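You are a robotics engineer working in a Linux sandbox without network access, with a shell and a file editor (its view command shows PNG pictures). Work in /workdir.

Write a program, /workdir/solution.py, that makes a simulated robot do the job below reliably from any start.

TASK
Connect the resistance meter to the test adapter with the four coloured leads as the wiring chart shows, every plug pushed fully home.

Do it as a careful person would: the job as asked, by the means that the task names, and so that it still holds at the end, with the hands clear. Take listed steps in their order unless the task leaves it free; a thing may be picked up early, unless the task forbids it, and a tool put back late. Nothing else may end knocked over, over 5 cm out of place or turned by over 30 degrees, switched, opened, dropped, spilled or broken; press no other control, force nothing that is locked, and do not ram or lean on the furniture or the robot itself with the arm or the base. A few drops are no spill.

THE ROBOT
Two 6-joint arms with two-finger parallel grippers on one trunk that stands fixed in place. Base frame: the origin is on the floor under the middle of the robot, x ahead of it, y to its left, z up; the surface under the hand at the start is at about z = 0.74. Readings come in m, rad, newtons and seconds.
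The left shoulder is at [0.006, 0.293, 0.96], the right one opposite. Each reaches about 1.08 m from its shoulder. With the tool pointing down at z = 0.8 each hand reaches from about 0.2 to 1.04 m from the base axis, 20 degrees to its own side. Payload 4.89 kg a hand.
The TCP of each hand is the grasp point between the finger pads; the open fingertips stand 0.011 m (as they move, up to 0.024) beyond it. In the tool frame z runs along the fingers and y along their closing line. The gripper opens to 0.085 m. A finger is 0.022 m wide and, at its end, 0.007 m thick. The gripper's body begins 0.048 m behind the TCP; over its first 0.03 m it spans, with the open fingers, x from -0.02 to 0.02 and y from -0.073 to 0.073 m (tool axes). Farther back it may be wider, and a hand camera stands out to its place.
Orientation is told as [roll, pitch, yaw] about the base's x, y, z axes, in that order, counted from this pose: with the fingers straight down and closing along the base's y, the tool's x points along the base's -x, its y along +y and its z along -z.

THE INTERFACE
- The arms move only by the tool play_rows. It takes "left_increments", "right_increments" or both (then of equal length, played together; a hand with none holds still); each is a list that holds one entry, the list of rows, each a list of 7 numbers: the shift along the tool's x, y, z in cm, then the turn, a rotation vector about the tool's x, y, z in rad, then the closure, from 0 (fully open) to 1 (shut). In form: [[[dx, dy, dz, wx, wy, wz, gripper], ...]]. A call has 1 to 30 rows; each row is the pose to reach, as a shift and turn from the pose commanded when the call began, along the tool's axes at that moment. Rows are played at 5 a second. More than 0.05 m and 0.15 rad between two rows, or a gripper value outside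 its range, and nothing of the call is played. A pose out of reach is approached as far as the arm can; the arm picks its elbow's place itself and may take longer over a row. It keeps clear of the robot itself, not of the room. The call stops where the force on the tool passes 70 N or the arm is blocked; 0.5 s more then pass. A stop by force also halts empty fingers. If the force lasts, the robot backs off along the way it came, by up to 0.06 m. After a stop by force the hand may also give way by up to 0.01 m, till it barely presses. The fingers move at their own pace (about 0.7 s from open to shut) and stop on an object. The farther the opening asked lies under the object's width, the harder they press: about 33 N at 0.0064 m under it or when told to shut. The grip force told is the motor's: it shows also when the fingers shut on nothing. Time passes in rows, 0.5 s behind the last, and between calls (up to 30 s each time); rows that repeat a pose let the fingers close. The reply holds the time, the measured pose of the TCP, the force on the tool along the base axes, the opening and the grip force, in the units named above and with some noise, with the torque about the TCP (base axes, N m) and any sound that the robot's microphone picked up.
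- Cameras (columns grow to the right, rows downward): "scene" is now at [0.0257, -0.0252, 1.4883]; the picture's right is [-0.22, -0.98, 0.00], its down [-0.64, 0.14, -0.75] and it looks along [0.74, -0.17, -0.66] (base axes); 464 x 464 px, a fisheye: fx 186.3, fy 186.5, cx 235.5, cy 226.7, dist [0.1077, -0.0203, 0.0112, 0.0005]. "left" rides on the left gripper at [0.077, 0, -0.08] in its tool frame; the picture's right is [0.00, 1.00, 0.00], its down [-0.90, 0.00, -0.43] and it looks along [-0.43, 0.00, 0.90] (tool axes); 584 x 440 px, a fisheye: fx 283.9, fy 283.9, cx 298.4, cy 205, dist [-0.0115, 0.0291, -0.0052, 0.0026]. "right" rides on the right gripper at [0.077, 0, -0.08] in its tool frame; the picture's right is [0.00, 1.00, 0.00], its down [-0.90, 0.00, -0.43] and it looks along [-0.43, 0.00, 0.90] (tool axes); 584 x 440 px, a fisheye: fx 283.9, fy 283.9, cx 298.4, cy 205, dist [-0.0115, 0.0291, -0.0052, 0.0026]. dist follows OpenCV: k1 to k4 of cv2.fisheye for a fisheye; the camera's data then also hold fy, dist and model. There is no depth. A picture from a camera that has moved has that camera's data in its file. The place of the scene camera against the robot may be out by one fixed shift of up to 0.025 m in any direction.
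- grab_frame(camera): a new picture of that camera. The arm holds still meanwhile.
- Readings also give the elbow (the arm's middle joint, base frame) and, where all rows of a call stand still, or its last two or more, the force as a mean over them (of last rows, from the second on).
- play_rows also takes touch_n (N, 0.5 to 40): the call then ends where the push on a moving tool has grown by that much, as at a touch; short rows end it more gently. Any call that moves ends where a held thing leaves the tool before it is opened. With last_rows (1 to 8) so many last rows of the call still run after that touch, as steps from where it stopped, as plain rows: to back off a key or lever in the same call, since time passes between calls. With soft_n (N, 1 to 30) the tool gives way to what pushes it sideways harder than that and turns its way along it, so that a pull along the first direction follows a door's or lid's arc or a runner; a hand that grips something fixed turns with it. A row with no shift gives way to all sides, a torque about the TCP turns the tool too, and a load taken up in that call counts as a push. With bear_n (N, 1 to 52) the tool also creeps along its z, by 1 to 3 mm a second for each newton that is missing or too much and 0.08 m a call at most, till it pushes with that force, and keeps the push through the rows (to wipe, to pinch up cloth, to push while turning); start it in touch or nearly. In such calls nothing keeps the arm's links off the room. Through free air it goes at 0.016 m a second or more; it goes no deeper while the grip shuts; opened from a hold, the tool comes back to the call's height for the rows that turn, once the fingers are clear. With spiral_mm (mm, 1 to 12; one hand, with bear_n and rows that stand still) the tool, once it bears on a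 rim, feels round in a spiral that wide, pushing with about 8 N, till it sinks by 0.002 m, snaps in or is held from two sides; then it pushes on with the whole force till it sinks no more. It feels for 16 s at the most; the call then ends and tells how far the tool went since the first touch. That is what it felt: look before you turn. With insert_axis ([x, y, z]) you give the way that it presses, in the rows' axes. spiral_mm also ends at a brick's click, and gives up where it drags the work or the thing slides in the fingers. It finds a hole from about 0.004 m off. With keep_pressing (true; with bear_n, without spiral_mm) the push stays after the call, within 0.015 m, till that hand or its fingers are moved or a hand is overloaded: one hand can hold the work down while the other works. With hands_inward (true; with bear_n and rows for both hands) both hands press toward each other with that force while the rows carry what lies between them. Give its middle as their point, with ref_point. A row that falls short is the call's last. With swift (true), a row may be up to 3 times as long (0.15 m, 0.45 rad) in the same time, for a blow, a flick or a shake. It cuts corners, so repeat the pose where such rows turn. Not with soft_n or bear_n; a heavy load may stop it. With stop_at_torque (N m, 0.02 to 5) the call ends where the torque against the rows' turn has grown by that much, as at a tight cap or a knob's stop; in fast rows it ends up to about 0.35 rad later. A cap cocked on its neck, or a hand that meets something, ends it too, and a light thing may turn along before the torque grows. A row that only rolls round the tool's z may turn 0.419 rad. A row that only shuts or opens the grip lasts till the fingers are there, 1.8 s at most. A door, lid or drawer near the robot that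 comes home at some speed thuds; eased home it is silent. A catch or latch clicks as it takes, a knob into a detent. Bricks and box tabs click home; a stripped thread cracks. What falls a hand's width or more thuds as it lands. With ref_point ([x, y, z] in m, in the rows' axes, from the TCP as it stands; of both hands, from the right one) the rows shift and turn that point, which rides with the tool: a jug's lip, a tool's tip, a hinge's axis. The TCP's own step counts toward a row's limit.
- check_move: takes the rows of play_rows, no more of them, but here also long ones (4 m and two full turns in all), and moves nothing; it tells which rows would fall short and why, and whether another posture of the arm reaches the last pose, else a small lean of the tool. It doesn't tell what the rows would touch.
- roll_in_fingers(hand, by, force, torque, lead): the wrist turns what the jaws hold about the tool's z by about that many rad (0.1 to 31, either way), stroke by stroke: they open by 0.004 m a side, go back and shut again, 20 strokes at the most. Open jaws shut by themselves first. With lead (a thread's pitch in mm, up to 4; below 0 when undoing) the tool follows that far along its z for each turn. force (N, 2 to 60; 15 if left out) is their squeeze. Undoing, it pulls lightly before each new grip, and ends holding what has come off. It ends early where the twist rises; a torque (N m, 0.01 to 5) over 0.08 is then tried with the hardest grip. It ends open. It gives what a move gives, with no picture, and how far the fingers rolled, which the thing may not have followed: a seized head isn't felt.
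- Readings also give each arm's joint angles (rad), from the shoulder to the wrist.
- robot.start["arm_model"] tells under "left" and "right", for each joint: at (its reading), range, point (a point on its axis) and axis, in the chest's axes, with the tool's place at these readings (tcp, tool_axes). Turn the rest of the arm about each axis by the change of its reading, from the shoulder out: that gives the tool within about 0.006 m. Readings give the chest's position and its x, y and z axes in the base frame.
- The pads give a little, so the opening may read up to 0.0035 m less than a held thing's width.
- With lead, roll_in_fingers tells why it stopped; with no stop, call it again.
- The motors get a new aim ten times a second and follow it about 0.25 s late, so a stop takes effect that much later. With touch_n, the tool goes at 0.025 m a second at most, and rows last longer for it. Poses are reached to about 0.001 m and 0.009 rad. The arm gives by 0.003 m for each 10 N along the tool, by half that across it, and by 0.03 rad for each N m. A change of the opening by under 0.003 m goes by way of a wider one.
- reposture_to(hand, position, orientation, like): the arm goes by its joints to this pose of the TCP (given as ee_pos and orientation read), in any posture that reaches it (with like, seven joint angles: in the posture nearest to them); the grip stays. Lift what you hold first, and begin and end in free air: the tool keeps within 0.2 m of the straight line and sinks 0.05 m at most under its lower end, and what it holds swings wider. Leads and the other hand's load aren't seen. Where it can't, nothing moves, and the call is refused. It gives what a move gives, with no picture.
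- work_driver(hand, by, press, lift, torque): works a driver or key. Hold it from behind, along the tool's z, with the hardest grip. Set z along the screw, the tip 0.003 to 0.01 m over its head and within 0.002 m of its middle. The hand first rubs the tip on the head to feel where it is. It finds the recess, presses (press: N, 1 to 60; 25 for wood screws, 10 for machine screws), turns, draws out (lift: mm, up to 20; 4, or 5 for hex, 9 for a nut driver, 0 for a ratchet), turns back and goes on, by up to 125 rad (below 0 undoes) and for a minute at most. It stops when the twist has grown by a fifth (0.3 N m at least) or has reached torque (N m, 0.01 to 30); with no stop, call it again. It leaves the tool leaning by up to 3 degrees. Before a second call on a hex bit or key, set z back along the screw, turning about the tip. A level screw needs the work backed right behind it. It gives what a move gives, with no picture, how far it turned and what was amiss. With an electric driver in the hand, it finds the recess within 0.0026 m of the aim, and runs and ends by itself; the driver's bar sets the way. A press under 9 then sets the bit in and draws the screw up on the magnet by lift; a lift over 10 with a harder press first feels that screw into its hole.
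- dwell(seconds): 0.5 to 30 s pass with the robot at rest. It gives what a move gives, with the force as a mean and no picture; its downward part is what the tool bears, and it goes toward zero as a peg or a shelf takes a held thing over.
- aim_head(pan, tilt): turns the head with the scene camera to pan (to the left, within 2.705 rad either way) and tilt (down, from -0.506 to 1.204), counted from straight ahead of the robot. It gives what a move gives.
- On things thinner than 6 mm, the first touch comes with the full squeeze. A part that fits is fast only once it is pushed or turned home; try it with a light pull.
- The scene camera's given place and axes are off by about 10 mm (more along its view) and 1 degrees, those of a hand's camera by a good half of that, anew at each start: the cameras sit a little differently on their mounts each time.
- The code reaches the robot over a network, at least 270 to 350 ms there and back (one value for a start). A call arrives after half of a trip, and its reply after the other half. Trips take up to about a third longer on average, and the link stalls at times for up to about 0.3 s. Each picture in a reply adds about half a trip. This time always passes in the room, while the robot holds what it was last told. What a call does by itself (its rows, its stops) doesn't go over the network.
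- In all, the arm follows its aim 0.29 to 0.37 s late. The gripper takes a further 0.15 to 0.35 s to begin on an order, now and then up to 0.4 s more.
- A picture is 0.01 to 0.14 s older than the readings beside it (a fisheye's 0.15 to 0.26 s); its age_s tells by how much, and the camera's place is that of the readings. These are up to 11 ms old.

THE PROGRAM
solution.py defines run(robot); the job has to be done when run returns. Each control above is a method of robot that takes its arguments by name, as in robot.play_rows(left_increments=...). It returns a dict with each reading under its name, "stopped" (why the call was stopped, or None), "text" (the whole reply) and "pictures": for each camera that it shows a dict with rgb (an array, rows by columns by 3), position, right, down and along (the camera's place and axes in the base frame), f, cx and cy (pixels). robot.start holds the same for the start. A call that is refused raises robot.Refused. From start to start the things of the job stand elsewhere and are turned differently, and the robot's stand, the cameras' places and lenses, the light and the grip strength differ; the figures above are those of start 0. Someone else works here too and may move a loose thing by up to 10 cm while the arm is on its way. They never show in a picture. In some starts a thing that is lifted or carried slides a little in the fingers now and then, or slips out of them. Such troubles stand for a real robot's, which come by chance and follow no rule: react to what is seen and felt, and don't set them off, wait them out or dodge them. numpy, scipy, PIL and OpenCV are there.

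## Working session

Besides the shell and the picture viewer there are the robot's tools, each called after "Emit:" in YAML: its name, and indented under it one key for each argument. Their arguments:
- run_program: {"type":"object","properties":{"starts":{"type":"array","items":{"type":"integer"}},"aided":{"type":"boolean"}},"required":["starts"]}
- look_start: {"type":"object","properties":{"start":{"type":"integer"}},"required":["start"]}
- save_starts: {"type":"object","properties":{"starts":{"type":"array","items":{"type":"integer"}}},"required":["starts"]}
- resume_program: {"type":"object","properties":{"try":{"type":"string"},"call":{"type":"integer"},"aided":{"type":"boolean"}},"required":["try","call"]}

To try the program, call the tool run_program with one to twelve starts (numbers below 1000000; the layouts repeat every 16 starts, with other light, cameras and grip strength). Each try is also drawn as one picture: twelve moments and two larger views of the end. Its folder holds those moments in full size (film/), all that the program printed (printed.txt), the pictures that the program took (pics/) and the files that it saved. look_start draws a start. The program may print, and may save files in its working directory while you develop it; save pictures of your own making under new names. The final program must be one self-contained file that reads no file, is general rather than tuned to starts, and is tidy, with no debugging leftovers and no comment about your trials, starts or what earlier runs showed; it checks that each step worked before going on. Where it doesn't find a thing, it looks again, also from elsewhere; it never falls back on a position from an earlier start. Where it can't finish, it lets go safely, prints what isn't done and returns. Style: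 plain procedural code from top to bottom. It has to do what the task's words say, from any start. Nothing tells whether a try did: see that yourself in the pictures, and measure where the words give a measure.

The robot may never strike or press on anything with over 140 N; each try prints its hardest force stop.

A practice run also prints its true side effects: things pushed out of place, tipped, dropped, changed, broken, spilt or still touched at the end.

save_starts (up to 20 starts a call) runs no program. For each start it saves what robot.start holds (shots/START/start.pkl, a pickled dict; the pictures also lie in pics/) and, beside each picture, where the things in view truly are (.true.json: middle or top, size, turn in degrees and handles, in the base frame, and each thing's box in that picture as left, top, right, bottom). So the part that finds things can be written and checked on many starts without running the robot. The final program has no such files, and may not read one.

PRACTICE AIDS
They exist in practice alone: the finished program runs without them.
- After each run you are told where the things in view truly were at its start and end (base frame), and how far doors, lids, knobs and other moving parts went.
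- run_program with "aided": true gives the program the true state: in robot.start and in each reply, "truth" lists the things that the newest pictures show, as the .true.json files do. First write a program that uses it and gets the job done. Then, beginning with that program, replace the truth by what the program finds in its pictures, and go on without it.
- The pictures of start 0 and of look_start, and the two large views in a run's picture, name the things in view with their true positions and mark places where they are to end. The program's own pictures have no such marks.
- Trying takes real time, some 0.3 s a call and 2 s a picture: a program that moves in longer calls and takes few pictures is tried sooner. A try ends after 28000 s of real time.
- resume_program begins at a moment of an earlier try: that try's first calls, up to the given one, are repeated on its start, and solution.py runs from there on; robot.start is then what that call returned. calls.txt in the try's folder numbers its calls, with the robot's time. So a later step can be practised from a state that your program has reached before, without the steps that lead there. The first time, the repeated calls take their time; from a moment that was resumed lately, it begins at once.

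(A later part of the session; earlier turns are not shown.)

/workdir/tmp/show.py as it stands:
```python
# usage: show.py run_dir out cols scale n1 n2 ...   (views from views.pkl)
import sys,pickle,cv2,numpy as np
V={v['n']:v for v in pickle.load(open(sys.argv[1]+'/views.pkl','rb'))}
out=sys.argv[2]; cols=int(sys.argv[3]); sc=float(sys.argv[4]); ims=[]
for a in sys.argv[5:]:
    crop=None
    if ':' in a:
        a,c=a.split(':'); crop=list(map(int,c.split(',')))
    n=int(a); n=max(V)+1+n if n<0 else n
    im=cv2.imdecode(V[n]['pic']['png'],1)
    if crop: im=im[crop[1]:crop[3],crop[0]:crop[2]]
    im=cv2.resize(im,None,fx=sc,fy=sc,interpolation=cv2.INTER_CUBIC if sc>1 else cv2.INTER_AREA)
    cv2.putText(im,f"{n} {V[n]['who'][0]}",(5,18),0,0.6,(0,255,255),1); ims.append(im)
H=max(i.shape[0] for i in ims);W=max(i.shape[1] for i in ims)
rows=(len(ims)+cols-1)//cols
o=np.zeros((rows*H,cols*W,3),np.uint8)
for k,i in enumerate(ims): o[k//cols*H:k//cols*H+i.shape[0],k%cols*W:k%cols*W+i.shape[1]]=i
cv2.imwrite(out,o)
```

```bash
cd /workdir && grep -n -B2 -A9 "push_home.*False" runs/023_start82/log.txt | cut -c1-215 | head -16; python3 tmp/show.py runs/023_start82 tmp/a.png 2 1.2 41 42; python3 - <<'EOF'
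import cv2,numpy as np
a=[cv2.resize(cv2.imread(f'/workdir/runs/032_start123/pics/{n}_right.png')[20:300,200:560],None,fx=2,fy=2,interpolation=cv2.INTER_CUBIC) for n in (319,322)]
cv2.imwrite('/workdir/tmp/b.png',np.clip(np.hstack(a)*1.5,0,255).astype(np.uint8))
EOF
```

```text
257-[ 473.6 v42 c192]    play r 19 {'touch_n': 20.0} ([ 783.8 -416.6  785.4], rpy[ -0.  -54.7   0. ]) err [ 0.4 -0.5 31.2] [-1.6 -0.3 -1.2] F [-1.7, -2.0, 3.6] gap 0.0142 row 9 (right hand): touch 
258-[ 491.2 v42 c193]    play r 3 spiral ([ 784.2 -417.1  816.6], rpy[  0.  -54.7   0.1]) err [-1.9 -1.7 -1. ] [-38.1 -64.2  27.7] F [-10.6, -3.4, 9.0] gap 0.0142  ['the right tool went since the first touch: [-0.00
259:[ 491.2 v42 c193] push_home (right, 6) -> False 
260-[ 493.1 v42 c194]    play r 1 {'touch_n': 12.0} ([ 782.3 -418.8  840.6], rpy[  4.8 -58.3  -3. ]) err [  0.2  -0.2 -20.9] [ 1.5 12.1 -0.6] F [0.3, -0.9, 4.5] gap 0.0142 row 1 (right hand): touch 
261-[ 496.2 v42 c195]    play r 2 {'touch_n': 12.0} ([ 782.5 -419.   869.7], rpy[  4.6 -57.6  -2.9]) err [ 0.6  1.1 -1.8] [0.4 5.8 2.6] F [0.0, 0.2, -0.4] gap 0.0142  
262-[ 496.2 v42 c195] free_spot  -> ([ 722.5 -586.6  768.1], rpy[ 0.  35.3 50.1]) 
263-[ 512.2 v42 c196]    play r 22 {'touch_n': 12.0} ([ 722.5 -586.6  782.1], rpy[-0.  35.3 50.1]) err [-1.4  0.9 -2.2] [-7.8  5.  -5.9] F [0.1, 0.9, 0.0] gap 0.0142  
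264-[ 514.3 v42 c197]    play r 4 {'touch_n': 2.5} ([ 722.5 -586.6  767.1], rpy[-0.  35.3 50.1]) err [-0.7  1.4  1. ] [-6.8  5.  -5.9] F [-0.5, -0.2, 0.6] gap 0.0142 row 4 (right hand): touch 
265-[ 516.2 v42 c198]    play r 2 {} ([ 721.8 -585.2  768.1], rpy[ 0.6 35.6 50.5]) err [-0.1 -0.1  0. ] [0. 0. 0.] F [0.3, -0.3, 0.4] gap 0.0299  
266-[ 517.9 v42 c199]    play r 3 {} ([ 721.8 -585.2  818.1], rpy[ 0.6 35.6 50.5]) err [ 0.5 -0.7 -0.5] [ 1. -2. -0.] F [0.3, -0.9, -0.4] gap 0.0299  
267-[ 517.9 v42 c199] lay_down (right, ([ 722.5 -586.6  768.1], rpy[ 0.  35.3 50.1])) -> None 
268-[ 519.6 v42 c200]    play r 3 {} ([ 721.8 -585.2  868.1], rpy[ 0.6 35.6 50.5]) err [-0.3 -1.3  0.1] [ 1. -2. -0.] F [-1.1, -0.1, 0.3] gap 0.0299  
```

View /workdir/tmp/b.png

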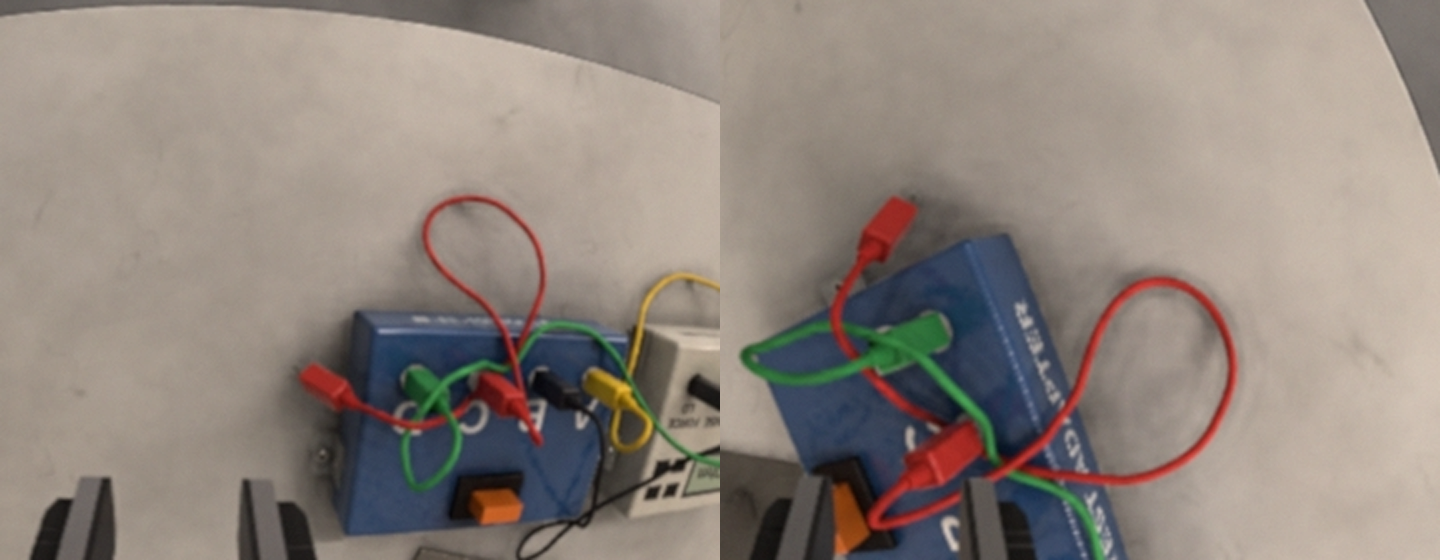

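```bash
cd /workdir && cat build.sh && wc -l src/*.py && cat src/70_handling.py
```

```text
#!/bin/bash
cd /workdir; cat src/*.py > solution.py; [ "$1" = final ] || cat dev/appendix.py $2 >> solution.py; python3 -m py_compile solution.py && wc -l solution.py
  147 src/10_head.py
   48 src/20_colour.py
  102 src/30_sockets.py
   37 src/35_chart.py
  206 src/40_plugs.py
  264 src/50_motion.py
  189 src/60_survey.py
  437 src/70_handling.py
  200 src/80_job.py
 1630 total
# ---------------------------------------------------------------- planning grips

def grip_axes(closing, lean):
    """Tool axes that close along a line and point down, leaning by an angle toward the camera's side."""
    down = unit(closing * closing[2] - UP)
    along = turn(closing * lean) @ down
    return np.column_stack([np.cross(closing, along), closing, along])


def grip_pose(job, plug, axes, shift, gap):
    """The pose with the fingertips low beside the plug's body but clear of what it lies on, or None."""
    tip = plug.centre + np.cross(UP, axes[:, 1]) * shift - UP * 0.005
    position = tip - axes[:, 2] * finger_reach(PLUG_WIDTH)
    lowest = min(placed(hand_points(width), (position, axes))[:, 2].min() for width in (gap, PLUG_WIDTH))
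    rise = max(support_under(job, plug.centre) + 0.002 - lowest, 0)
    if rise > 0.005 + FINGER_HALF_WIDTH * abs(axes[2, 0]):
        return None
    return position + UP * rise, axes


def grip_room(job, plug, pose, gap):
    """The least clearance of the hand at a grip on the plug, less the margins that it needs."""
    points = np.vstack([placed(hand_points(width), pose) for width in (gap, PLUG_WIDTH)])
    others = [plug_block(other) for other in job.loose if np.linalg.norm(other.centre - plug.centre) > 0.012]
    beside = [block for block in fixed_blocks(job) if block_distance(plug.centre - UP * 0.012, block) > 0]
    return min(clearance(points, beside) - 0.004, clearance(points, others) - 0.001)


def lift_in_reach(job, hand, pose):
    return in_reach(job, hand, pose) and in_reach(job, hand, shifted(pose, UP * LIFT))


def inserting_hands(job, colour, socket):
    """The hands that can bring a plug of this colour to the socket."""
    farthest = job.sockets[socket] + ([0.09, 0, 0.12] if anchors_of(job, colour) else [0, 0, 0.05])
    return [hand for hand in HANDS if in_reach(job, hand, (farthest, tool_axes(pitch=-WORKING_LEANS[0])), 0.5)]


def working_grip(job, plug, hands):
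    """(hand, pose) of a leaning grip from which the plug can go into a socket, or None."""
    pitch = np.arcsin(plug.axes[2, 0])
    if not -0.65 < pitch < 0.3:
        return None
    for lean, hand in product(WORKING_LEANS, hands):
        axes = grip_axes(unit(np.cross(plug.axes[:, 0], UP)), lean + pitch)
        if lift_in_reach(job, hand, (plug.centre + UP * 0.004 - axes[:, 2] * finger_reach(PLUG_WIDTH), axes)):
            pose = grip_pose(job, plug, axes, 0.002, OPEN_GAP)
            if pose is not None and grip_room(job, plug, pose, OPEN_GAP) > 0:
                return hand, pose
    return None


def fetching_grips(job, hand, plug):
    """Grips that will do for moving the plug, as (pose, opening), the best first."""
    sides = [unit(axis * [sign, sign, 0]) for axis in plug.axes.T[1:] for sign in (1, -1) if abs(axis[2]) < 0.72]
    shifts = (0, 0.008, -0.008) + ((0.014, -0.014) if abs(plug.axes[2, 0]) < 0.3 else ())
    options = []
    for side, roll, lean in product(sides, (0, 0.12, -0.12, 0.22, -0.22), (0, -0.25, 0.25, -0.5, 0.5)):
        axes = grip_axes(unit(side + UP * roll), lean)
        if in_reach(job, hand, (plug.centre + UP * 0.02, axes), 0.0):
            cost = abs(yaw_of(axes)) * 0.4 + abs(roll) * 5 + abs(lean)
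            options += [(cost + abs(shift) * 60 + (OPEN_GAP - gap) * 40, axes, shift, gap)
                        for shift in shifts for gap in (OPEN_GAP, 0.022)]
    for _, axes, shift, gap in sorted(options, key=lambda option: option[0]):
        pose = grip_pose(job, plug, axes, shift, gap)
        if pose is not None and lift_in_reach(job, hand, pose) and grip_room(job, plug, pose, gap) > 0:
            yield pose, gap


def in_hand(plug, pose):
    """The plug in tool axes, as the closing fingers centre and square it."""
    centre = (plug.centre - pose[0]) @ pose[1] * [1, 0, 1]
    along = unit(plug.axes[:, 0] @ pose[1] * [1, 0, 1])
    side = np.array([0.0, -1.0 if along[0] > 0 else 1.0, 0.0])
    return make_plug(plug.colour, centre, np.column_stack([along, side, np.cross(along, side)]))


# ---------------------------------------------------------------- choosing where to lay a plug

def laying_pose(held, spot):
    """The tool's pose that lays the held plug as the spot shows, as nearly as the grip allows."""
    along = held.axes[:, 0]
    forward = 1 if along[0] > 0 else -1
    lean = np.clip(np.arctan2(along[2], abs(along[0])), -0.6, WORKING_LEANS[0]) * forward
    axes = grip_axes(np.cross(spot.axes[:, 0], UP) * forward, lean)
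    depth = -(np.vstack([BODY_CORNERS, PIN_TIP]) @ (axes @ held.axes).T)[:, 2].min()
    return spot.centre + UP * (depth - PLUG_WIDTH / 2) - axes @ held.centre, axes


def clutter(view, spot, colours, margin):
    """The area that leads of these colours seem to cover within a margin around a spot."""
    step = 0.002
    grid = level_grid(np.zeros(3), PLUG_LENGTH / 2 + margin, PLUG_WIDTH / 2 + margin, step)
    pixels = project(view, spot.centre - UP * 0.005 + grid @ spot.axes.T)
    shown = sample(view.clear, pixels) > 0.5
    others = set(colours) - {spot.colour}
    return sum(((sample(view.maps[colour], pixels) > 0.6) & shown).sum() for colour in others) * step ** 2


def spots_near(job, source):
    """(cost, pose, turn against its cable) for a plug on the bench; straining the cable or nearing the edge costs."""
    start = source.centre * [1, 1, 0] + UP * (job.table + PLUG_WIDTH / 2)
    along = source.axes[:, 0] * [1, 1, 0]
    tail = start - 0.15 * along
    mates = [plug for plug in job.loose if plug.colour == source.colour]
    options = []
    for x, y in product(job.edge_x + np.arange(0.05, 0.22, 0.015), start[1] + np.arange(-0.36, 0.37, 0.02)):
        centre = np.array([x, y, start[2]])
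        tether = max((np.linalg.norm(centre - anchor) for anchor in anchors_of(job, source.colour)), default=0)
        if not on_bench(job, centre) or clearance(centre[None], job.boxes) < 0.03 or tether > CABLE_LENGTH - 0.12:
            continue
        trail = centre - tail
        foremost = min([x] + [mate.centre[0] + x - start[0] for mate in mates])
        cost = (np.linalg.norm(centre - start) + 2 * max(np.linalg.norm(start - tail) - np.linalg.norm(trail), 0)
                + (4 if mates else 1.5) * max(job.edge_x + 0.1 - foremost, 0) + 2 * max(tether - 0.6 * CABLE_LENGTH, 0))
        for off in np.radians([0, 20, -20, 40, -40, 60, -60]):
            spot = make_plug(source.colour, centre, lying_axes(np.arctan2(trail[1], trail[0]) + off))
            repeats = sum(np.linalg.norm(centre - tried) < 0.035 for tried in job.tried)
            options.append((cost + abs(off) * (0.2 if mates else 0.08) + 0.15 * repeats, spot, off))
    return sorted(options, key=lambda option: option[0])


def free_spot(job, hand, held, source, socket):
    """The pose that lays the held plug where the working grip is possible even if it springs back a little."""
    hands = inserting_hands(job, held.colour, socket)
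    others = [plug_block(other) for other in job.loose if other.colour != held.colour]

    def fit_for_use(spot, spring):
        sprung = [make_plug(spot.colour, spot.centre - 0.012 * spot.axes[:, 0], turn(UP * angle) @ spot.axes)
                  for angle in (spring + 0.25, spring - 0.25)]
        pose = laying_pose(held, spot)
        return (all(working_grip(job, plug, hands) for plug in sprung + [spot]) and lift_in_reach(job, hand, pose)
                and clearance(spot.centre[None], others) > 0.025 and grip_room(job, spot, pose, OPEN_GAP) > 0.003)

    spots, loose = spots_near(job, source), job.loose
    job.loose = [plug for plug in loose if plug.colour != held.colour]
    for springiness in (0.7, 0):
        options = list(islice(((cost + 700 * clutter(job.view, spot, COLOURS, 0.017), spot)
                               for cost, spot, off in spots if fit_for_use(spot, -springiness * off)), 25))
        if options:
            break
    job.loose = loose
    return laying_pose(held, min(options, key=lambda option: option[0])[1]) if options else None


# ---------------------------------------------------------------- picking and laying down

def forget(job, plug):
    job.loose = [other for other in job.loose
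                 if other.colour != plug.colour or np.linalg.norm(other.centre - plug.centre) > 0.015]


def misses_at(job, plug):
    """How many grips have failed where the plug lies."""
    return sum(np.linalg.norm(place - plug.centre) < 0.012 for place in job.missed)


def holds_plug(job, hand):
    """Whether the fingers are shut on a plug, across its flats or its corners."""
    return job.gap[hand] == 0 and PLUG_WIDTH - 0.0035 < gap_of(job, hand) < PLUG_WIDTH * np.sqrt(2) + 0.001


def close_on(job, hand, plug):
    set_gap(job, hand, 0.0)
    if not holds_plug(job, hand):
        raise Trouble(f"the grip on the {plug.colour} plug reads {gap_of(job, hand) * 1000:.1f} mm")
    job.held[hand] = in_hand(plug, measured(job, hand))


def pick(job, hand, plug, pose, gap):
    """Grips the plug where it lies."""
    job.gap[hand], job.source = gap, plug
    job.tangled = clutter(job.view, plug, job.seated.values(), 0.05) > 0.012 ** 2
    job.loose.append(plug)
    job.missed.append(plug.centre)
    travel(job, hand, shifted(pose, UP * LIFT))
    move(job, hand, [shifted(pose, UP * 0.018)], step=0.02)
    stopped = play(job, hand, poses_between(job.aim[hand], pose, 0.005) + [pose], touch_n=5.0)
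    if stopped and measured(job, hand)[0][2] > pose[0][2] + 0.003:
        raise Trouble(f"the fingers met something beside the {plug.colour} plug")
    if not stopped:
        make_good(job, hand, pose)
    close_on(job, hand, plug)
    if PLUG_WIDTH + 0.0015 < gap_of(job, hand) < PLUG_WIDTH + 0.004:
        job.held[hand] = None
        raise Trouble(f"a cable is caught beside the {plug.colour} plug")
    job.missed.pop()
    forget(job, plug)


def carry(job, hand, waypoints, rest=0):
    """Moves with a plug in the fingers: slowly and ready to stop if they may have caught another lead as well."""
    move(job, hand, waypoints, step=0.032, rest=rest, **({"touch_n": 12.0} if job.tangled else {}))
    if not holds_plug(job, hand):
        raise Trouble("the plug slipped out of the fingers")


def held_in_base(job, hand):
    position, axes = measured(job, hand)
    held = job.held[hand]
    return make_plug(held.colour, position + axes @ held.centre, axes @ held.axes)


def let_go(job, hand, depth):
    """Lowers the held plug by the depth, or till it touches something, and lets go of it."""
    poses = poses_between(job.aim[hand], shifted(job.aim[hand], -UP * depth), max(0.004, depth / 28))
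    play(job, hand, poses, touch_n=2.5)
    laid = held_in_base(job, hand)
    job.loose.insert(0, laid)
    job.tried.append(laid.centre)
    job.held[hand] = None
    set_gap(job, hand, OPEN_GAP)
    move(job, hand, [shifted(job.aim[hand], UP * LIFT)], step=0.025)


def lay_down(job, hand, pose):
    """Carries the held plug to the pose, as low as is safe, and leaves it there."""
    points = hand_points(PLUG_WIDTH)[::3]
    for height in job.table + np.array([0.06, 0.09, 0.13, 0.17]):
        ends = [(np.append(end[0][:2], max(end[0][2] + 0.02, height)), end[1]) for end in (job.aim[hand], pose)]
        path = [within_reach(job, hand, between) for between in poses_between(*ends, 0.02)]
        if all(clearance(placed(points, between), fixed_blocks(job)) > 0.025 for between in path):
            break
    carry(job, hand, ends + [shifted(pose, UP * 0.014)])
    let_go(job, hand, 0.015)


def fetch(job, plug, socket):
    """Moves a plug to where it can be taken with the working grip. Returns whether there was a way."""
    first = nearer_hand(job, plug.centre + LEFTWARD * (job.sockets[socket, 1] if socket >= 4 else 0) / 2)
    for hand in (first, other_hand(first)):
        grips = list(islice(fetching_grips(job, hand, plug), 12 + 5 * misses_at(job, plug)))
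        for pose, gap in grips[min(5 * misses_at(job, plug), len(grips) - 1)::4]:
            goal = free_spot(job, hand, in_hand(plug, pose), plug, socket)
            if goal is not None:
                pick(job, hand, plug, pose, gap)
                lay_down(job, hand, goal)
                return True
    return False


# ---------------------------------------------------------------- plugging in

def upright_pose(job, hand, tip):
    """The tool's pose that holds the plug upright with its pin's tip at a point."""
    held = job.held[hand]
    along = held.axes[:, 0]
    axes = tool_axes(pitch=-np.arctan2(along[0], along[2]))
    return tip - axes @ (held.centre + held.axes @ PIN_TIP), axes


def pin_tip(job, hand):
    plug = held_in_base(job, hand)
    return plug.centre + plug.axes @ PIN_TIP


def bring_over(job, hand, socket):
    """Carries the plug to above the socket. A second plug lays its cable behind the empty sockets that it spans."""
    target, start = job.sockets[socket], pin_tip(job, hand)
    colour = job.held[hand].colour
    anchors = anchors_of(job, colour)
    front = target + [-0.05, 0, 0.09 if anchors else 0.06]
    tips = [np.array([min(start[0], front[0]), start[1], front[2]]), front]
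    first, last = job.wiring[colour]
    if anchors and any(between not in job.seated for between in range(first + 1, last)):
        behind = target + [0.11, 0, 0.07]
        span = np.linalg.norm((behind - anchors[0])[:2])
        rise = np.sqrt(max((CABLE_LENGTH - 0.12) ** 2 - span ** 2, 0.09 ** 2))
        tips += [np.append(behind[:2], anchors[0][2] + rise), behind]
    tips += [target + UP * 0.045, target + UP * 0.008]
    carry(job, hand, [shifted(job.aim[hand], UP * LIFT)] + [upright_pose(job, hand, tip) for tip in tips])


def lower_pin(job, hand, point, depth, force):
    """Lowers the pin at a point, to a depth under it or till it meets the force. Returns whether it did."""
    poses = poses_between(job.aim[hand], upright_pose(job, hand, point - UP * depth), 0.002)
    return bool(play(job, hand, poses + poses[-1:], touch_n=force))


def press_down(job, hand):
    play(job, hand, poses_between(job.aim[hand], shifted(job.aim[hand], -UP * 0.036), 0.002), touch_n=PUSH)


def press_and_stay(job, hand):
    """Pushes the plug down and keeps leaning on it, since a hand that gives way after a touch can lift it again."""
    press_down(job, hand)
    play(job, hand, [shifted(job.aim[hand], -UP * 0.005)] * 2)


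def standing_grip(job, socket, colour, rise):
    """The plug that stands the rise out of the socket, and the pose for gripping it."""
    plug = make_plug(colour, job.sockets[socket] + UP * (PLUG_LENGTH / 2 + rise), STANDING_AXES)
    axes = tool_axes(pitch=-WORKING_LEANS[0])
    return plug, (plug.centre - 0.001 * AHEAD - axes[:, 2] * finger_reach(PLUG_WIDTH), axes)


def push_home(job, hand, socket):
    """Lowers the pin into the socket, feeling for the hole if it misses. Returns whether it snapped in.

    The last push comes from a new grip: a plug that is held at a slant jams short of home.
    """
    target = job.sockets[socket]
    job.snapped = False
    if not lower_pin(job, hand, target, 0.011, 6.0):
        press_down(job, hand)
    if not job.snapped:
        down = [float(value) for value in -UP @ job.aim[hand][1]]
        sank = play(job, hand, [job.aim[hand]] * 3, bear_n=PUSH + 2, spiral_mm=6.0, insert_axis=down)
        if not job.snapped and not (sank and pin_tip(job, hand)[2] < target[2] - 0.008):
            return False
    depth = PIN_LENGTH if job.snapped else min(target[2] - pin_tip(job, hand)[2], PIN_LENGTH)
    plug, pose = standing_grip(job, socket, job.held[hand].colour, PIN_LENGTH - depth)
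    set_gap(job, hand, STANDING_GAP)
    move(job, hand, [pose], rest=1)
    close_on(job, hand, plug)
    press_and_stay(job, hand)
    return job.snapped


def sweep(job, hand, socket, direction):
    """Comes in anew and draws the pin over the box to push cables off the socket, backward (1) or forward (-1)."""
    target = job.sockets[socket]
    start, end = target + [-0.022 * direction, 0.005, 0], target + [0.04 if direction > 0 else -0.027, 0.005, 0]
    approach = [[-0.09, 0, 0.08], [-0.09, 0, 0.012]] if direction > 0 else [[0.09, 0, 0.08], [0.04, 0, 0.03]]
    tips = [target + UP * 0.08] + [target + shift for shift in approach] + [start + UP * 0.012]
    carry(job, hand, [upright_pose(job, hand, tip) for tip in tips])
    lower_pin(job, hand, start, 0.008, 2.5)
    height = min(pin_tip(job, hand)[2] - target[2], 0.002) + 0.0008
    poses = [job.aim[hand]]
    for point in (start, end, target):
        poses += poses_between(poses[-1], upright_pose(job, hand, point + UP * height), 0.0055)
    play(job, hand, poses[1:], touch_n=8.0)
    carry(job, hand, [upright_pose(job, hand, target + UP * (height + 0.002))])


def wipe(job, socket):
    """Pushes a loose cable off the socket and over the box's front edge with the closed fingertips."""
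    start = job.sockets[socket] + [0.036, 0, finger_reach(0.0)], TOOL_DOWN
    job.gap["right"] = 0.0
    travel(job, "right", shifted(start, UP * LIFT))
    move(job, "right", [shifted(start, UP * 0.012)], step=0.02)
    play(job, "right", poses_between(job.aim["right"], shifted(start, -UP * 0.006), 0.002), touch_n=3.0)
    start = shifted(start, UP * (min(measured(job, "right")[0][2] - start[0][2], 0.002) + 0.001))
    play(job, "right", [start] + poses_between(start, shifted(start, -0.085 * AHEAD), 0.005), touch_n=10.0)
    job.gap["right"] = OPEN_GAP
    move(job, "right", [shifted(job.aim["right"], UP * LIFT)], step=0.025)


def release_standing(job, hand, socket):
    """Lets go of the plug in its socket and draws the hand back."""
    job.seated[socket] = job.held[hand].colour
    job.held[hand], job.tangled = None, False
    set_gap(job, hand, STANDING_GAP)
    aim = job.aim[hand]
    move(job, hand, [shifted(aim, -0.08 * aim[1][:, 2])], step=0.025, rest=1)


def grip_standing(job, hand, socket, rise=0.0):
    """Grips the plug that stands the rise out of the socket, coming in under the cables or else from above.

    The fingers must not shut while a taut cable presses on them.
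    """
    plug, pose = standing_grip(job, socket, job.seated[socket], rise)
    job.gap[hand], job.source = STANDING_GAP, plug
    for direction in (AHEAD, pose[1][:, 2]):
        before = shifted(pose, -0.05 * direction)
        travel(job, hand, before)
        if not play(job, hand, poses_between(before, pose, 0.005) + [pose], touch_n=3.0):
            close_on(job, hand, plug)
            del job.seated[socket]
            return
        move(job, hand, [before], step=0.02)
    raise Trouble(f"a cable keeps the fingers from the plug in {SOCKET_NAMES[socket]}")


def unplug(job, hand, socket, rise=0.0):
    grip_standing(job, hand, socket, rise)
    carry(job, hand, [shifted(job.aim[hand], UP * 0.028)])


def least_rise(job, hand, socket):
    """How far the plug stands out of its socket at most, as seen from here and from both sides; None if it isn't seen.

    A cable in front of a plug makes it seem taller, so the looking ends with a value that is low enough.
    """
    place, rises = job.sockets[socket], []
    for yaw in (None, 0.35, -0.35):
        view = take_view(job, hand, of_bench=False) if yaw is None else look_from_front(job, hand, place, 0.19, yaw)
        rise = None if view is None else height_above_home(view, place, job.seated[socket])
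        if rise is not None:
            rises.append(rise)
            if rise < BLOCKED_RISE:
                break
    return min(rises, default=None)


def hang_out(job, hand, socket):
    """Lifts the held lead off everything, sets its other end down beside the boxes and comes back to the socket."""
    colour, target = job.held[hand].colour, job.sockets[socket]
    outward = 1 if socket < 4 else -1
    spot = np.array([job.edge_x + 0.12, job.sockets[0 if socket < 4 else 7, 1] + outward * 0.13, job.table])
    tips = [target + UP * 0.1, target + UP * 0.4, spot + UP * 0.52]
    carry(job, hand, [upright_pose(job, hand, tip) for tip in tips], rest=8)
    laid = make_plug(colour, spot, lying_axes(outward * np.pi / 2))
    job.loose = [plug for plug in job.loose if plug.colour != colour] + [laid]
    job.source = make_plug(colour, spot + 0.12 * AHEAD + 0.1 * laid.axes[:, 0], laid.axes)
    tips = [spot + UP * 0.38, target + [-0.06, outward * 0.06, 0.12], target + UP * 0.045, target + UP * 0.008]
    carry(job, hand, [upright_pose(job, hand, tip) for tip in tips])


def seat(job, hand, socket):
    """Pushes the plug that is held above the socket home, clearing cables from under it if need be."""
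    colour = job.held[hand].colour
    for attempt in range(3 if anchors_of(job, colour) else 4):
        if attempt == 3:
            job.tangled = True
            hang_out(job, hand, socket)
        elif attempt:
            sweep(job, hand, socket, 1 if attempt == 1 else -1)
        if push_home(job, hand, socket):
            release_standing(job, hand, socket)
            rise = least_rise(job, hand, socket)
            if rise is None or rise < BLOCKED_RISE:
                return
            unplug(job, hand, socket, rise)
        else:
            carry(job, hand, [shifted(job.aim[hand], UP * 0.025)])
    raise Blocked(f"the {colour} plug doesn't go home in {SOCKET_NAMES[socket]}")


def lay_out(job, colour):
    """Unplugs a lead's first end to lift the other out of where it is and lay it on the open bench."""
    socket = next(socket for socket in job.seated if job.seated[socket] == colour)
    unplug(job, "right", socket)
    hang_out(job, "right", socket)
    seat(job, "right", socket)
```

```bash
cd /workdir && cat src/80_job.py && diff solution.py tmp/final_v11.py && echo same
```

```text
# ---------------------------------------------------------------- the job

def recover(job, socket):
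    """After a step that went wrong: lays down what a hand still holds and lifts the hands."""
    for hand in HANDS:
        try:
            if job.held[hand] is not None and holds_plug(job, hand):
                carry(job, hand, [shifted(job.aim[hand], UP * LIFT)])
                goal = free_spot(job, hand, job.held[hand], job.source, socket)
                if goal is not None:
                    lay_down(job, hand, goal)
        except Trouble as trouble:
            print(trouble)
        if job.held[hand] is not None and holds_plug(job, hand):
            let_go(job, hand, job.aim[hand][0][2] - job.table)
        if job.held[hand] is not None:
            job.loose.insert(0, held_in_base(job, hand))
            job.held[hand] = None
        if job.gap[hand] == 0:
            set_gap(job, hand, OPEN_GAP)
        if job.aim[hand][0][2] < job.table + 0.1:
            move(job, hand, [shifted(job.aim[hand], UP * LIFT)], step=0.025)


def spot_beside(job, anchor, colour):
    """A place in front of a socket that a cable from there gets to without crossing the lead of this colour."""
    places = [plug.centre for plug in job.loose if plug.colour == colour]
    side = np.sign(anchor[1] - (anchors_of(job, colour) + places + [anchor])[0][1])
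    beyond = max([0] + [side * (place[1] - anchor[1]) + 0.1 for place in places])
    return anchor - 0.1 * AHEAD + side * min(beyond, 0.2) * LEFTWARD


def make_way(job, socket):
    """If a connected lead lies across the empty socket, unplugs its nearer end and lays that on the bench."""
    job.view = look_down(job, "right", job.sockets[socket], 0.22)
    areas = {colour: cable_area(job.view, job.sockets[socket], colour)
             for colour in COLOURS if job.view is not None and len(anchors_of(job, colour)) == 2}
    if max(areas.values(), default=0) < 20:
        return
    colour = max(areas, key=areas.get)
    near, far = job.wiring[colour][::1 if socket < 4 else -1]
    print(f"the {colour} lead is in the way and comes out of {SOCKET_NAMES[near]} for now")
    front = spot_beside(job, job.sockets[far], lead_of(job, socket))
    try:
        unplug(job, "right", near)
        job.source, job.tangled = make_plug(colour, front, lying_axes(np.pi)), True
        tips = job.sockets[near] + UP * 0.12, front + UP * 0.3
        carry(job, "right", [upright_pose(job, "right", tip) for tip in tips])
    except Trouble as trouble:
        print(trouble)
    recover(job, near)


def advance(job, colour, socket):
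    """Finds a loose plug and plugs it in, or else moves it to where it can be taken for that."""
    for job.view, plug in islice(find_plug(job, colour, socket), 2):
        forget(job, plug)
        grip = working_grip(job, plug, inserting_hands(job, colour, socket))
        if grip is not None and misses_at(job, plug) < 2:
            pick(job, grip[0], plug, grip[1], OPEN_GAP)
            bring_over(job, grip[0], socket)
            seat(job, grip[0], socket)
            return
        if fetch(job, plug, socket):
            return
        job.loose.append(plug)
    if not anchors_of(job, colour):
        raise Missing(f"no loose {colour} plug was found that can be gripped")
    lay_out(job, colour)


def connect(job, colour):
    """Plugs in both ends of a lead, first at the box that it lies nearer to."""
    for _ in range(12):
        places = [plug.centre for plug in job.loose if plug.colour == colour] or job.sockets
        empty = [socket for socket in job.wiring[colour] if socket not in job.seated]
        if not empty or job.reading["t"] > PATIENCE:
            return
        socket = min(empty, key=lambda index: np.linalg.norm(job.sockets[index] - np.mean(places, axis=0)))
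        try:
            advance(job, colour, socket)
        except Trouble as trouble:
            print(trouble)
            recover(job, socket)
            if isinstance(trouble, Missing):
                return
            if isinstance(trouble, Blocked) and socket not in job.seated:
                make_way(job, socket)
        if socket in job.seated:
            print(f"{colour} plug is in {SOCKET_NAMES[socket]}")
            job.tried, job.missed = [], []


def lead_order(job, over):
    """Short links first, as long ones hang in the way; but a lead that lies over another goes before it."""
    spans = {colour: np.linalg.norm(np.subtract(*job.sockets[list(job.wiring[colour])])) for colour in COLOURS}
    order, left = [], sorted(COLOURS, key=spans.get)
    while left:
        uppers = [colour for colour in left if over[colour, left[0]] > over[left[0], colour]]
        order.append((uppers + left)[0])
        left.remove(order[-1])
    return order


def uncover_sockets(job, order):
    """Clears the sockets of loose leads that would still lie there when the sockets' turn comes."""
    for _ in range(4):
        view = look_down(job, "right", job.sockets.mean(axis=0) + 0.03 * AHEAD)
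        covered = [socket for socket, colour in ([] if view is None else cables_on_sockets(view, job.sockets))
                   if order.index(colour) > order.index(lead_of(job, socket))]
        if not covered:
            return
        try:
            wipe(job, covered[0])
        except Trouble as trouble:
            print(trouble)
            recover(job, covered[0])


def doubtful_sockets(job):
    """The sockets whose plugs don't show home from any of three sides. Notes plugs that have come out."""
    doubtful = set()
    for four in (range(4), range(4, 8)):
        middle = job.sockets[four].mean(axis=0)
        view = look_down(job, "right", middle, 0.25)
        for socket in [] if view is None else ring_pixels(view, job.sockets, 0.002):
            job.seated.pop(socket, None)
        views = [look_from_front(job, "right", middle, 0.2, yaw) for yaw in (-0.35, 0, 0.35)]
        for socket in set(four) & set(job.seated):
            rises = (height_above_home(view, job.sockets[socket], job.seated[socket])
                     for view in views if view is not None)
            if not any(rise is not None and rise < HOME_TOLERANCE for rise in rises):
                doubtful.add(socket)
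    return doubtful & set(job.seated)


def inspect(job):
    """Pushes plugs in once more that may stand high, and looks again after that: a tugged cable lifts its plug."""
    pushed, job.unsure = set(), set()
    while doubtful := doubtful_sockets(job) - pushed:
        for socket in sorted(doubtful):
            try:
                grip_standing(job, "right", socket)
                press_and_stay(job, "right")
                release_standing(job, "right", socket)
            except Trouble as trouble:
                print(trouble)
                job.unsure.add(socket)
                recover(job, socket)
        pushed |= doubtful


def new_job(robot):
    job = SimpleNamespace(robot=robot, reading=robot.start,
                          arms={hand: describe_arm(robot.start, hand) for hand in HANDS},
                          mount={hand: np.zeros(6) for hand in HANDS}, grey={}, gap=dict.fromkeys(HANDS, OPEN_GAP),
                          table=NOMINAL_TABLE, sockets=None, boxes=[], edge_x=None, chart_x=None, wiring=None,
                          held=dict.fromkeys(HANDS), source=None, view=None, loose=[], seated={}, tried=[], missed=[],
                          unsure=set(), snapped=False, tangled=False)
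    job.aim = {hand: measured(job, hand) for hand in HANDS}
    return job


def connect_all(job, order):
    """Connects the leads in their order; one that had to make way for another goes back in right after that."""
    for _ in range(3):
        for colour in order:
            connected = [other for other in order if len(anchors_of(job, other)) == 2]
            for lead in [colour] + connected:
                connect(job, lead)
        inspect(job)
        if len(job.seated) == 8:
            return


def run(robot):
    job = new_job(robot)
    try:
        locate_sockets(job)
        job.wiring = read_wiring(job)
        calibrate_left(job)
        order = lead_order(job, survey(job))
        uncover_sockets(job, order)
        connect_all(job, order)
    except Trouble as trouble:
        print(trouble)
    for hand in HANDS:
        try:
            if job.held[hand] is not None:
                let_go(job, hand, job.aim[hand][0][2] - job.table)
            park(job, hand)
        except Trouble as trouble:
            print(trouble)
    for socket, name in enumerate(SOCKET_NAMES):
        if socket not in job.seated:
            print(f"not done: no plug is home in {name}")
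        elif socket in job.unsure:
            print(f"not confirmed: the plug in {name} may not be fully home")
    if len(job.seated) == 8 and not job.unsure:
        print("all eight plugs are home")
same
```

```bash
cd /workdir && cat src/50_motion.py && cat dev/ed.py
```

```text
# ---------------------------------------------------------------- reach and clearance

def in_reach(job, hand, pose, least_bend=0.28):
    """Whether the arm gets to the pose in its usual posture, clear of its joints' ends."""
    arm = job.arms[hand]
    position, axes = pose
    wrist = position - axes[:, 2] * np.linalg.norm(arm.tcp - arm.wrist) - arm.point[0]
    offset = (arm.wrist - arm.point[0]) @ arm.axis[1]
    radius = np.hypot(wrist[0], wrist[1])
    if radius < 0.3:
        return False
    pan = np.arctan2(wrist[1], wrist[0]) - np.arcsin(offset / radius)
    across = heading(pan + np.pi / 2)
    link = np.cross(axes[:, 2], across)
    if np.linalg.norm(link) < 0.4:
        return False
    forearm_end = wrist - offset * across - unit(link) * arm.wrist_link
    span = np.linalg.norm(forearm_end)
    bend = (span ** 2 - arm.upper ** 2 - arm.fore ** 2) / (2 * arm.upper * arm.fore)
    return bend < np.cos(least_bend) and abs(yaw_of(axes) - pan) < 2.7


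def within_reach(job, hand, pose):
    """The pose, drawn toward the arm's base as far as it takes to reach it."""
    inward = unit((job.arms[hand].point[0] - pose[0]) * [1, 1, 0])
    drawn = (shifted(pose, inward * distance) for distance in np.arange(0, 0.3, 0.01))
    return next((option for option in drawn if in_reach(job, hand, option, 0.2)), pose)


def describe_arm(start, hand):
    """The arm's dimensions, in the base frame, from the robot's own model of it."""
    model = start["arm_model"][hand]
    point = np.array(model["point"]) + start["chest position"]
    axis = np.array(model["axis"])
    tcp = np.array(model["tcp"]) + start["chest position"]

    def between(first, second):
        return np.linalg.norm(np.cross(point[second] - point[first], axis[1]))

    wrist = point[5] + axis[5] * ((point[6] - point[5]) @ axis[5])
    return SimpleNamespace(point=point, axis=axis, tcp=tcp, wrist=wrist, upper=between(1, 3), fore=between(3, 4),
                           wrist_link=np.linalg.norm(wrist - point[5]))


def yaw_of(axes):
    return np.arctan2(-axes[0, 1], axes[1, 1])


def finger_reach(gap):
    """How far the fingertips stand beyond the TCP: they swing forward as they close."""
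    return 0.011 + np.sqrt(0.0575 ** 2 - (0.037 - (FULL_GAP - gap) / 2) ** 2) - 0.044


@lru_cache
def hand_points(gap):
    """Points on the outside of the fingers, the gripper's body and its camera, in tool axes."""
    tip, inner = finger_reach(gap), gap / 2
    sections = np.array([[tip, inner, inner + 0.007, 0.011], [tip - 0.034, inner, inner + 0.015, 0.013],
                         [tip - 0.051, inner, inner + 0.031, 0.02], [-0.07, 0, 0.071, 0.02],
                         [-0.078, 0, 0.055, 0.048], [-0.14, 0, 0.048, 0.048], [-0.24, 0, 0.06, 0.06]])
    points = []
    for first, second in zip(sections, sections[1:]):
        for z, near, far, half in np.linspace(first, second, 6):
            points += [[x, side * y, z] for x in np.linspace(-half, half, 5)
                       for y in np.linspace(near, far, 4) for side in (-1, 1)]
    points += [CAMERA_AT + [x, y, z] for x in (-0.025, 0, 0.025) for y in (-0.025, 0, 0.025)
               for z in (-0.04, -0.015, 0.012)]
    return np.array(points)


def placed(points, pose):
    return pose[0] + points @ pose[1].T


def block_distance(points, block):
    centre, axes, half = block
    beyond = np.abs((points - centre) @ axes) - half
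    return np.linalg.norm(np.maximum(beyond, 0), axis=-1) + np.minimum(beyond.max(axis=-1), 0)


def clearance(points, blocks):
    return min((block_distance(points, block).min() for block in blocks), default=np.inf)


def box_block(four, height):
    """The box under a row of four sockets."""
    side = unit(four[0] - four[3]) * np.sign(four[0, 1] - four[3, 1])
    back = np.cross(side, UP)
    centre = four.mean(axis=0) + back * (BOX_BACK - BOX_FRONT) / 2 - UP * height / 2
    return centre, np.column_stack([back, side, UP]), np.array([(BOX_BACK + BOX_FRONT) / 2, BOX_HALF_WIDTH, height / 2])


def plug_block(plug):
    return plug.centre + plug.axes[:, 0] * 0.004, plug.axes, np.array([0.031, PLUG_WIDTH / 2, PLUG_WIDTH / 2])


def fixed_blocks(job):
    """The boxes, the part on the adapter, the chart and the plugs that stand in their sockets."""
    if job.sockets is None:
        return []
    centre, axes, half = job.boxes[1]
    part = centre + axes @ [0.045, 0, half[2]], axes, np.array([0.022, 0.028, 0.036])
    chart = np.array([job.chart_x + 0.05, centre[1], job.table]), np.eye(3), np.array([0.13, 0.6, 0.45])
    plugs = [(job.sockets[socket], np.eye(3), np.array([0.008, 0.008, 0.06])) for socket in job.seated]
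    return job.boxes + [part, chart] + plugs


def support_under(job, point):
    """The height of the bench or box under a point."""
    for centre, axes, half in job.boxes:
        if (np.abs((point - centre) @ axes) < half)[:2].all():
            return centre[2] + half[2]
    return job.table


# ---------------------------------------------------------------- moving

def measured(job, hand):
    return np.array(job.reading[hand + "_ee_pos"], float), tool_axes(*job.reading[hand + "_orientation"])


def gap_of(job, hand):
    return job.reading[hand + "_finger_gap"]


def shifted(pose, shift):
    return pose[0] + shift, pose[1]


def poses_between(first, last, step, turn_step=0.135):
    """Evenly spaced poses up to the last one; the wrist never turns through its back position."""
    yaws = yaw_of(first[1]), yaw_of(last[1])
    leans = [turn(-yaw * UP) @ pose[1] for yaw, pose in zip(yaws, (first, last))]
    lean = turn_between(*leans)
    angle = np.linalg.norm((yaws[1] - yaws[0]) * UP + leans[0] @ lean) + 0.15 * np.linalg.norm(lean)
    count = int(np.ceil(max(np.linalg.norm(last[0] - first[0]) / step, angle / turn_step, 1)))
    return [(first[0] + (last[0] - first[0]) * share,
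             turn((yaws[0] + (yaws[1] - yaws[0]) * share) * UP) @ leans[0] @ turn(lean * share))
            for share in np.arange(1, count + 1) / count]


def play(job, hand, poses, **options):
    """One call through these poses. Returns why it stopped, or None."""
    position, axes = job.aim[hand]
    closure = float(1 - job.gap[hand] / FULL_GAP)
    rows = [[*map(float, (pose[0] - position) @ axes * 100), *map(float, turn_between(axes, pose[1])), closure]
            for pose in poses]
    try:
        job.reading = job.robot.play_rows(**{hand + "_increments": [rows]}, **options)
    except job.robot.Refused as refusal:
        raise Trouble(f"a move of the {hand} hand was refused: {refusal}") from refusal
    job.snapped |= any(line.startswith("heard") and "snap" in line for line in job.reading["text"].splitlines())
    now = measured(job, hand)
    astray = np.linalg.norm(now[0] - poses[-1][0]) > 0.018 or np.linalg.norm(turn_between(now[1], poses[-1][1])) > 0.07
    job.aim[hand] = now if job.reading["stopped"] or astray or "bear_n" in options else poses[-1]
    return job.reading["stopped"] or ("it fell short" if astray and "bear_n" not in options else None)


def move(job, hand, waypoints, step=0.045, rest=0, **options):
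    """Through the waypoints in free air, then still for so many rows."""
    poses = [job.aim[hand]]
    for leg in zip(poses + waypoints, waypoints):
        for pose in poses_between(*leg, step):
            poses += poses_between(poses[-1], within_reach(job, hand, pose), 0.048, 0.145)
    poses = poses[1:] + poses[-1:] * rest
    while poses:
        start = job.aim[hand][1]
        count = next((k for k, pose in enumerate(poses[:30]) if np.linalg.norm(turn_between(start, pose[1])) > 2.4), 30)
        stopped = play(job, hand, poses[:count], **options)
        if stopped:
            raise Trouble(f"the {hand} hand stopped on its way: {stopped}")
        poses = poses[count:]


def set_gap(job, hand, gap):
    job.gap[hand] = gap
    play(job, hand, [job.aim[hand]] * 2)


def make_good(job, hand, pose):
    """Aims beyond the pose by as much as the arm has stayed short of it."""
    error = pose[0] - measured(job, hand)[0]
    if np.linalg.norm(error) > 0.002:
        play(job, hand, [shifted(job.aim[hand], 0.8 * error)] * 2, touch_n=5.0)


def overhead(job, hand, pose):
    """An upright pose above the given one and above all that stands on the bench."""
    position = np.append(pose[0][:2], max(pose[0][2], job.table + 0.21))
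    return within_reach(job, hand, (position, tool_axes(yaw=yaw_of(pose[1]))))


def route(job, hand, goal):
    """Waypoints to the goal: straight if that is clear, else over the top."""
    start = job.aim[hand]
    blocks, points = fixed_blocks(job), hand_points(job.gap[hand])[::3]
    rise, descent = overhead(job, hand, start), overhead(job, hand, goal)
    room = min(0.025, *(0.8 * clearance(placed(points, pose), blocks) for pose in (start, goal)))
    for waypoints in ([goal], [descent, goal], [rise, goal]):
        poses = [pose for leg in zip([start] + waypoints, waypoints) for pose in poses_between(*leg, 0.02)]
        if all(in_reach(job, hand, pose, 0.2) and clearance(placed(points, pose), blocks) > room for pose in poses):
            return waypoints
    return [rise, descent, goal]


def park(job, hand):
    """Takes the hand up and out of the other one's way."""
    base = job.arms[hand].point[0]
    goal = np.array([base[0] + 0.5, base[1] * (1.1 if hand == "left" else 1.7), job.table + 0.28]), TOOL_DOWN
    if np.linalg.norm(job.aim[hand][0] - goal[0]) > 0.02:
        move(job, hand, route(job, hand, goal))


def other_hand(hand):
    return HANDS[1 - HANDS.index(hand)]


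def travel(job, hand, goal, rest=0):
    park(job, other_hand(hand))
    move(job, hand, route(job, hand, goal), rest=rest)


# ---------------------------------------------------------------- looking

def take_view(job, hand, of_bench=True):
    view = make_view(job.robot.grab_frame(camera=hand)["pictures"][hand], job.mount[hand])
    view.clear, view.boxes = clear_of_hand(view), job.boxes
    if of_bench:
        job.grey[hand] = bench_grey(view)
    view.maps = colour_maps(view, job.grey[hand])
    return view


def viewing_pose(target, axes, distance):
    """The tool's pose that has the target well ahead of the fingers in the picture."""
    line = np.array([-np.sin(0.2), 0, np.cos(0.2)])
    return target - axes @ (distance * line + CAMERA_AT), axes


def look(job, hand, target, distance, leans, keep_in_sight=(), of_bench=True):
    """A view of the target from the first of the (roll, pitch, yaw) that is in reach and unhindered."""
    blocks = fixed_blocks(job)
    for lean in leans:
        pose = viewing_pose(target, tool_axes(*lean), distance)
        eye = placed(CAMERA_AT, pose)
        if (in_reach(job, hand, pose) and clearance(placed(hand_points(job.gap[hand]), pose), blocks) > 0.02
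                and all(clearance(np.linspace(point, eye, 40), blocks) > 0 for point in keep_in_sight)):
            travel(job, hand, pose, rest=1)
            return take_view(job, hand, of_bench)
    return None


def look_down(job, hand, target, distance=0.33):
    toward = target - job.arms[hand].point[0]
    yaw = np.arctan2(toward[1], toward[0])
    leans = [(0, 0.1, 0), (0, -0.05, 0), (0, -0.05, yaw), (0, -0.25, yaw), (0, -0.5, yaw)]
    return look(job, hand, target, distance, leans)


def look_from_front(job, hand, socket, distance, yaw):
    """A low view of the plugs that stand at and around a socket's place."""
    return look(job, hand, socket + UP * PLUG_LENGTH, distance, [(0, -1.0, yaw), (0, -0.85, yaw)], of_bench=False)


def edit(path,*pairs):
    path='/workdir/'+path
    s=open(path).read()
    for p in pairs:
        if len(p)==2:
            assert s.count(p[0])==1,(path,p[0],s.count(p[0])); s=s.replace(p[0],p[1])
        else:
            a=s.index(p[0]); b=s.index(p[1],a) if p[1] else len(s); s=s[:a]+p[2]+s[b:]
    open(path,'w').write(s)
```

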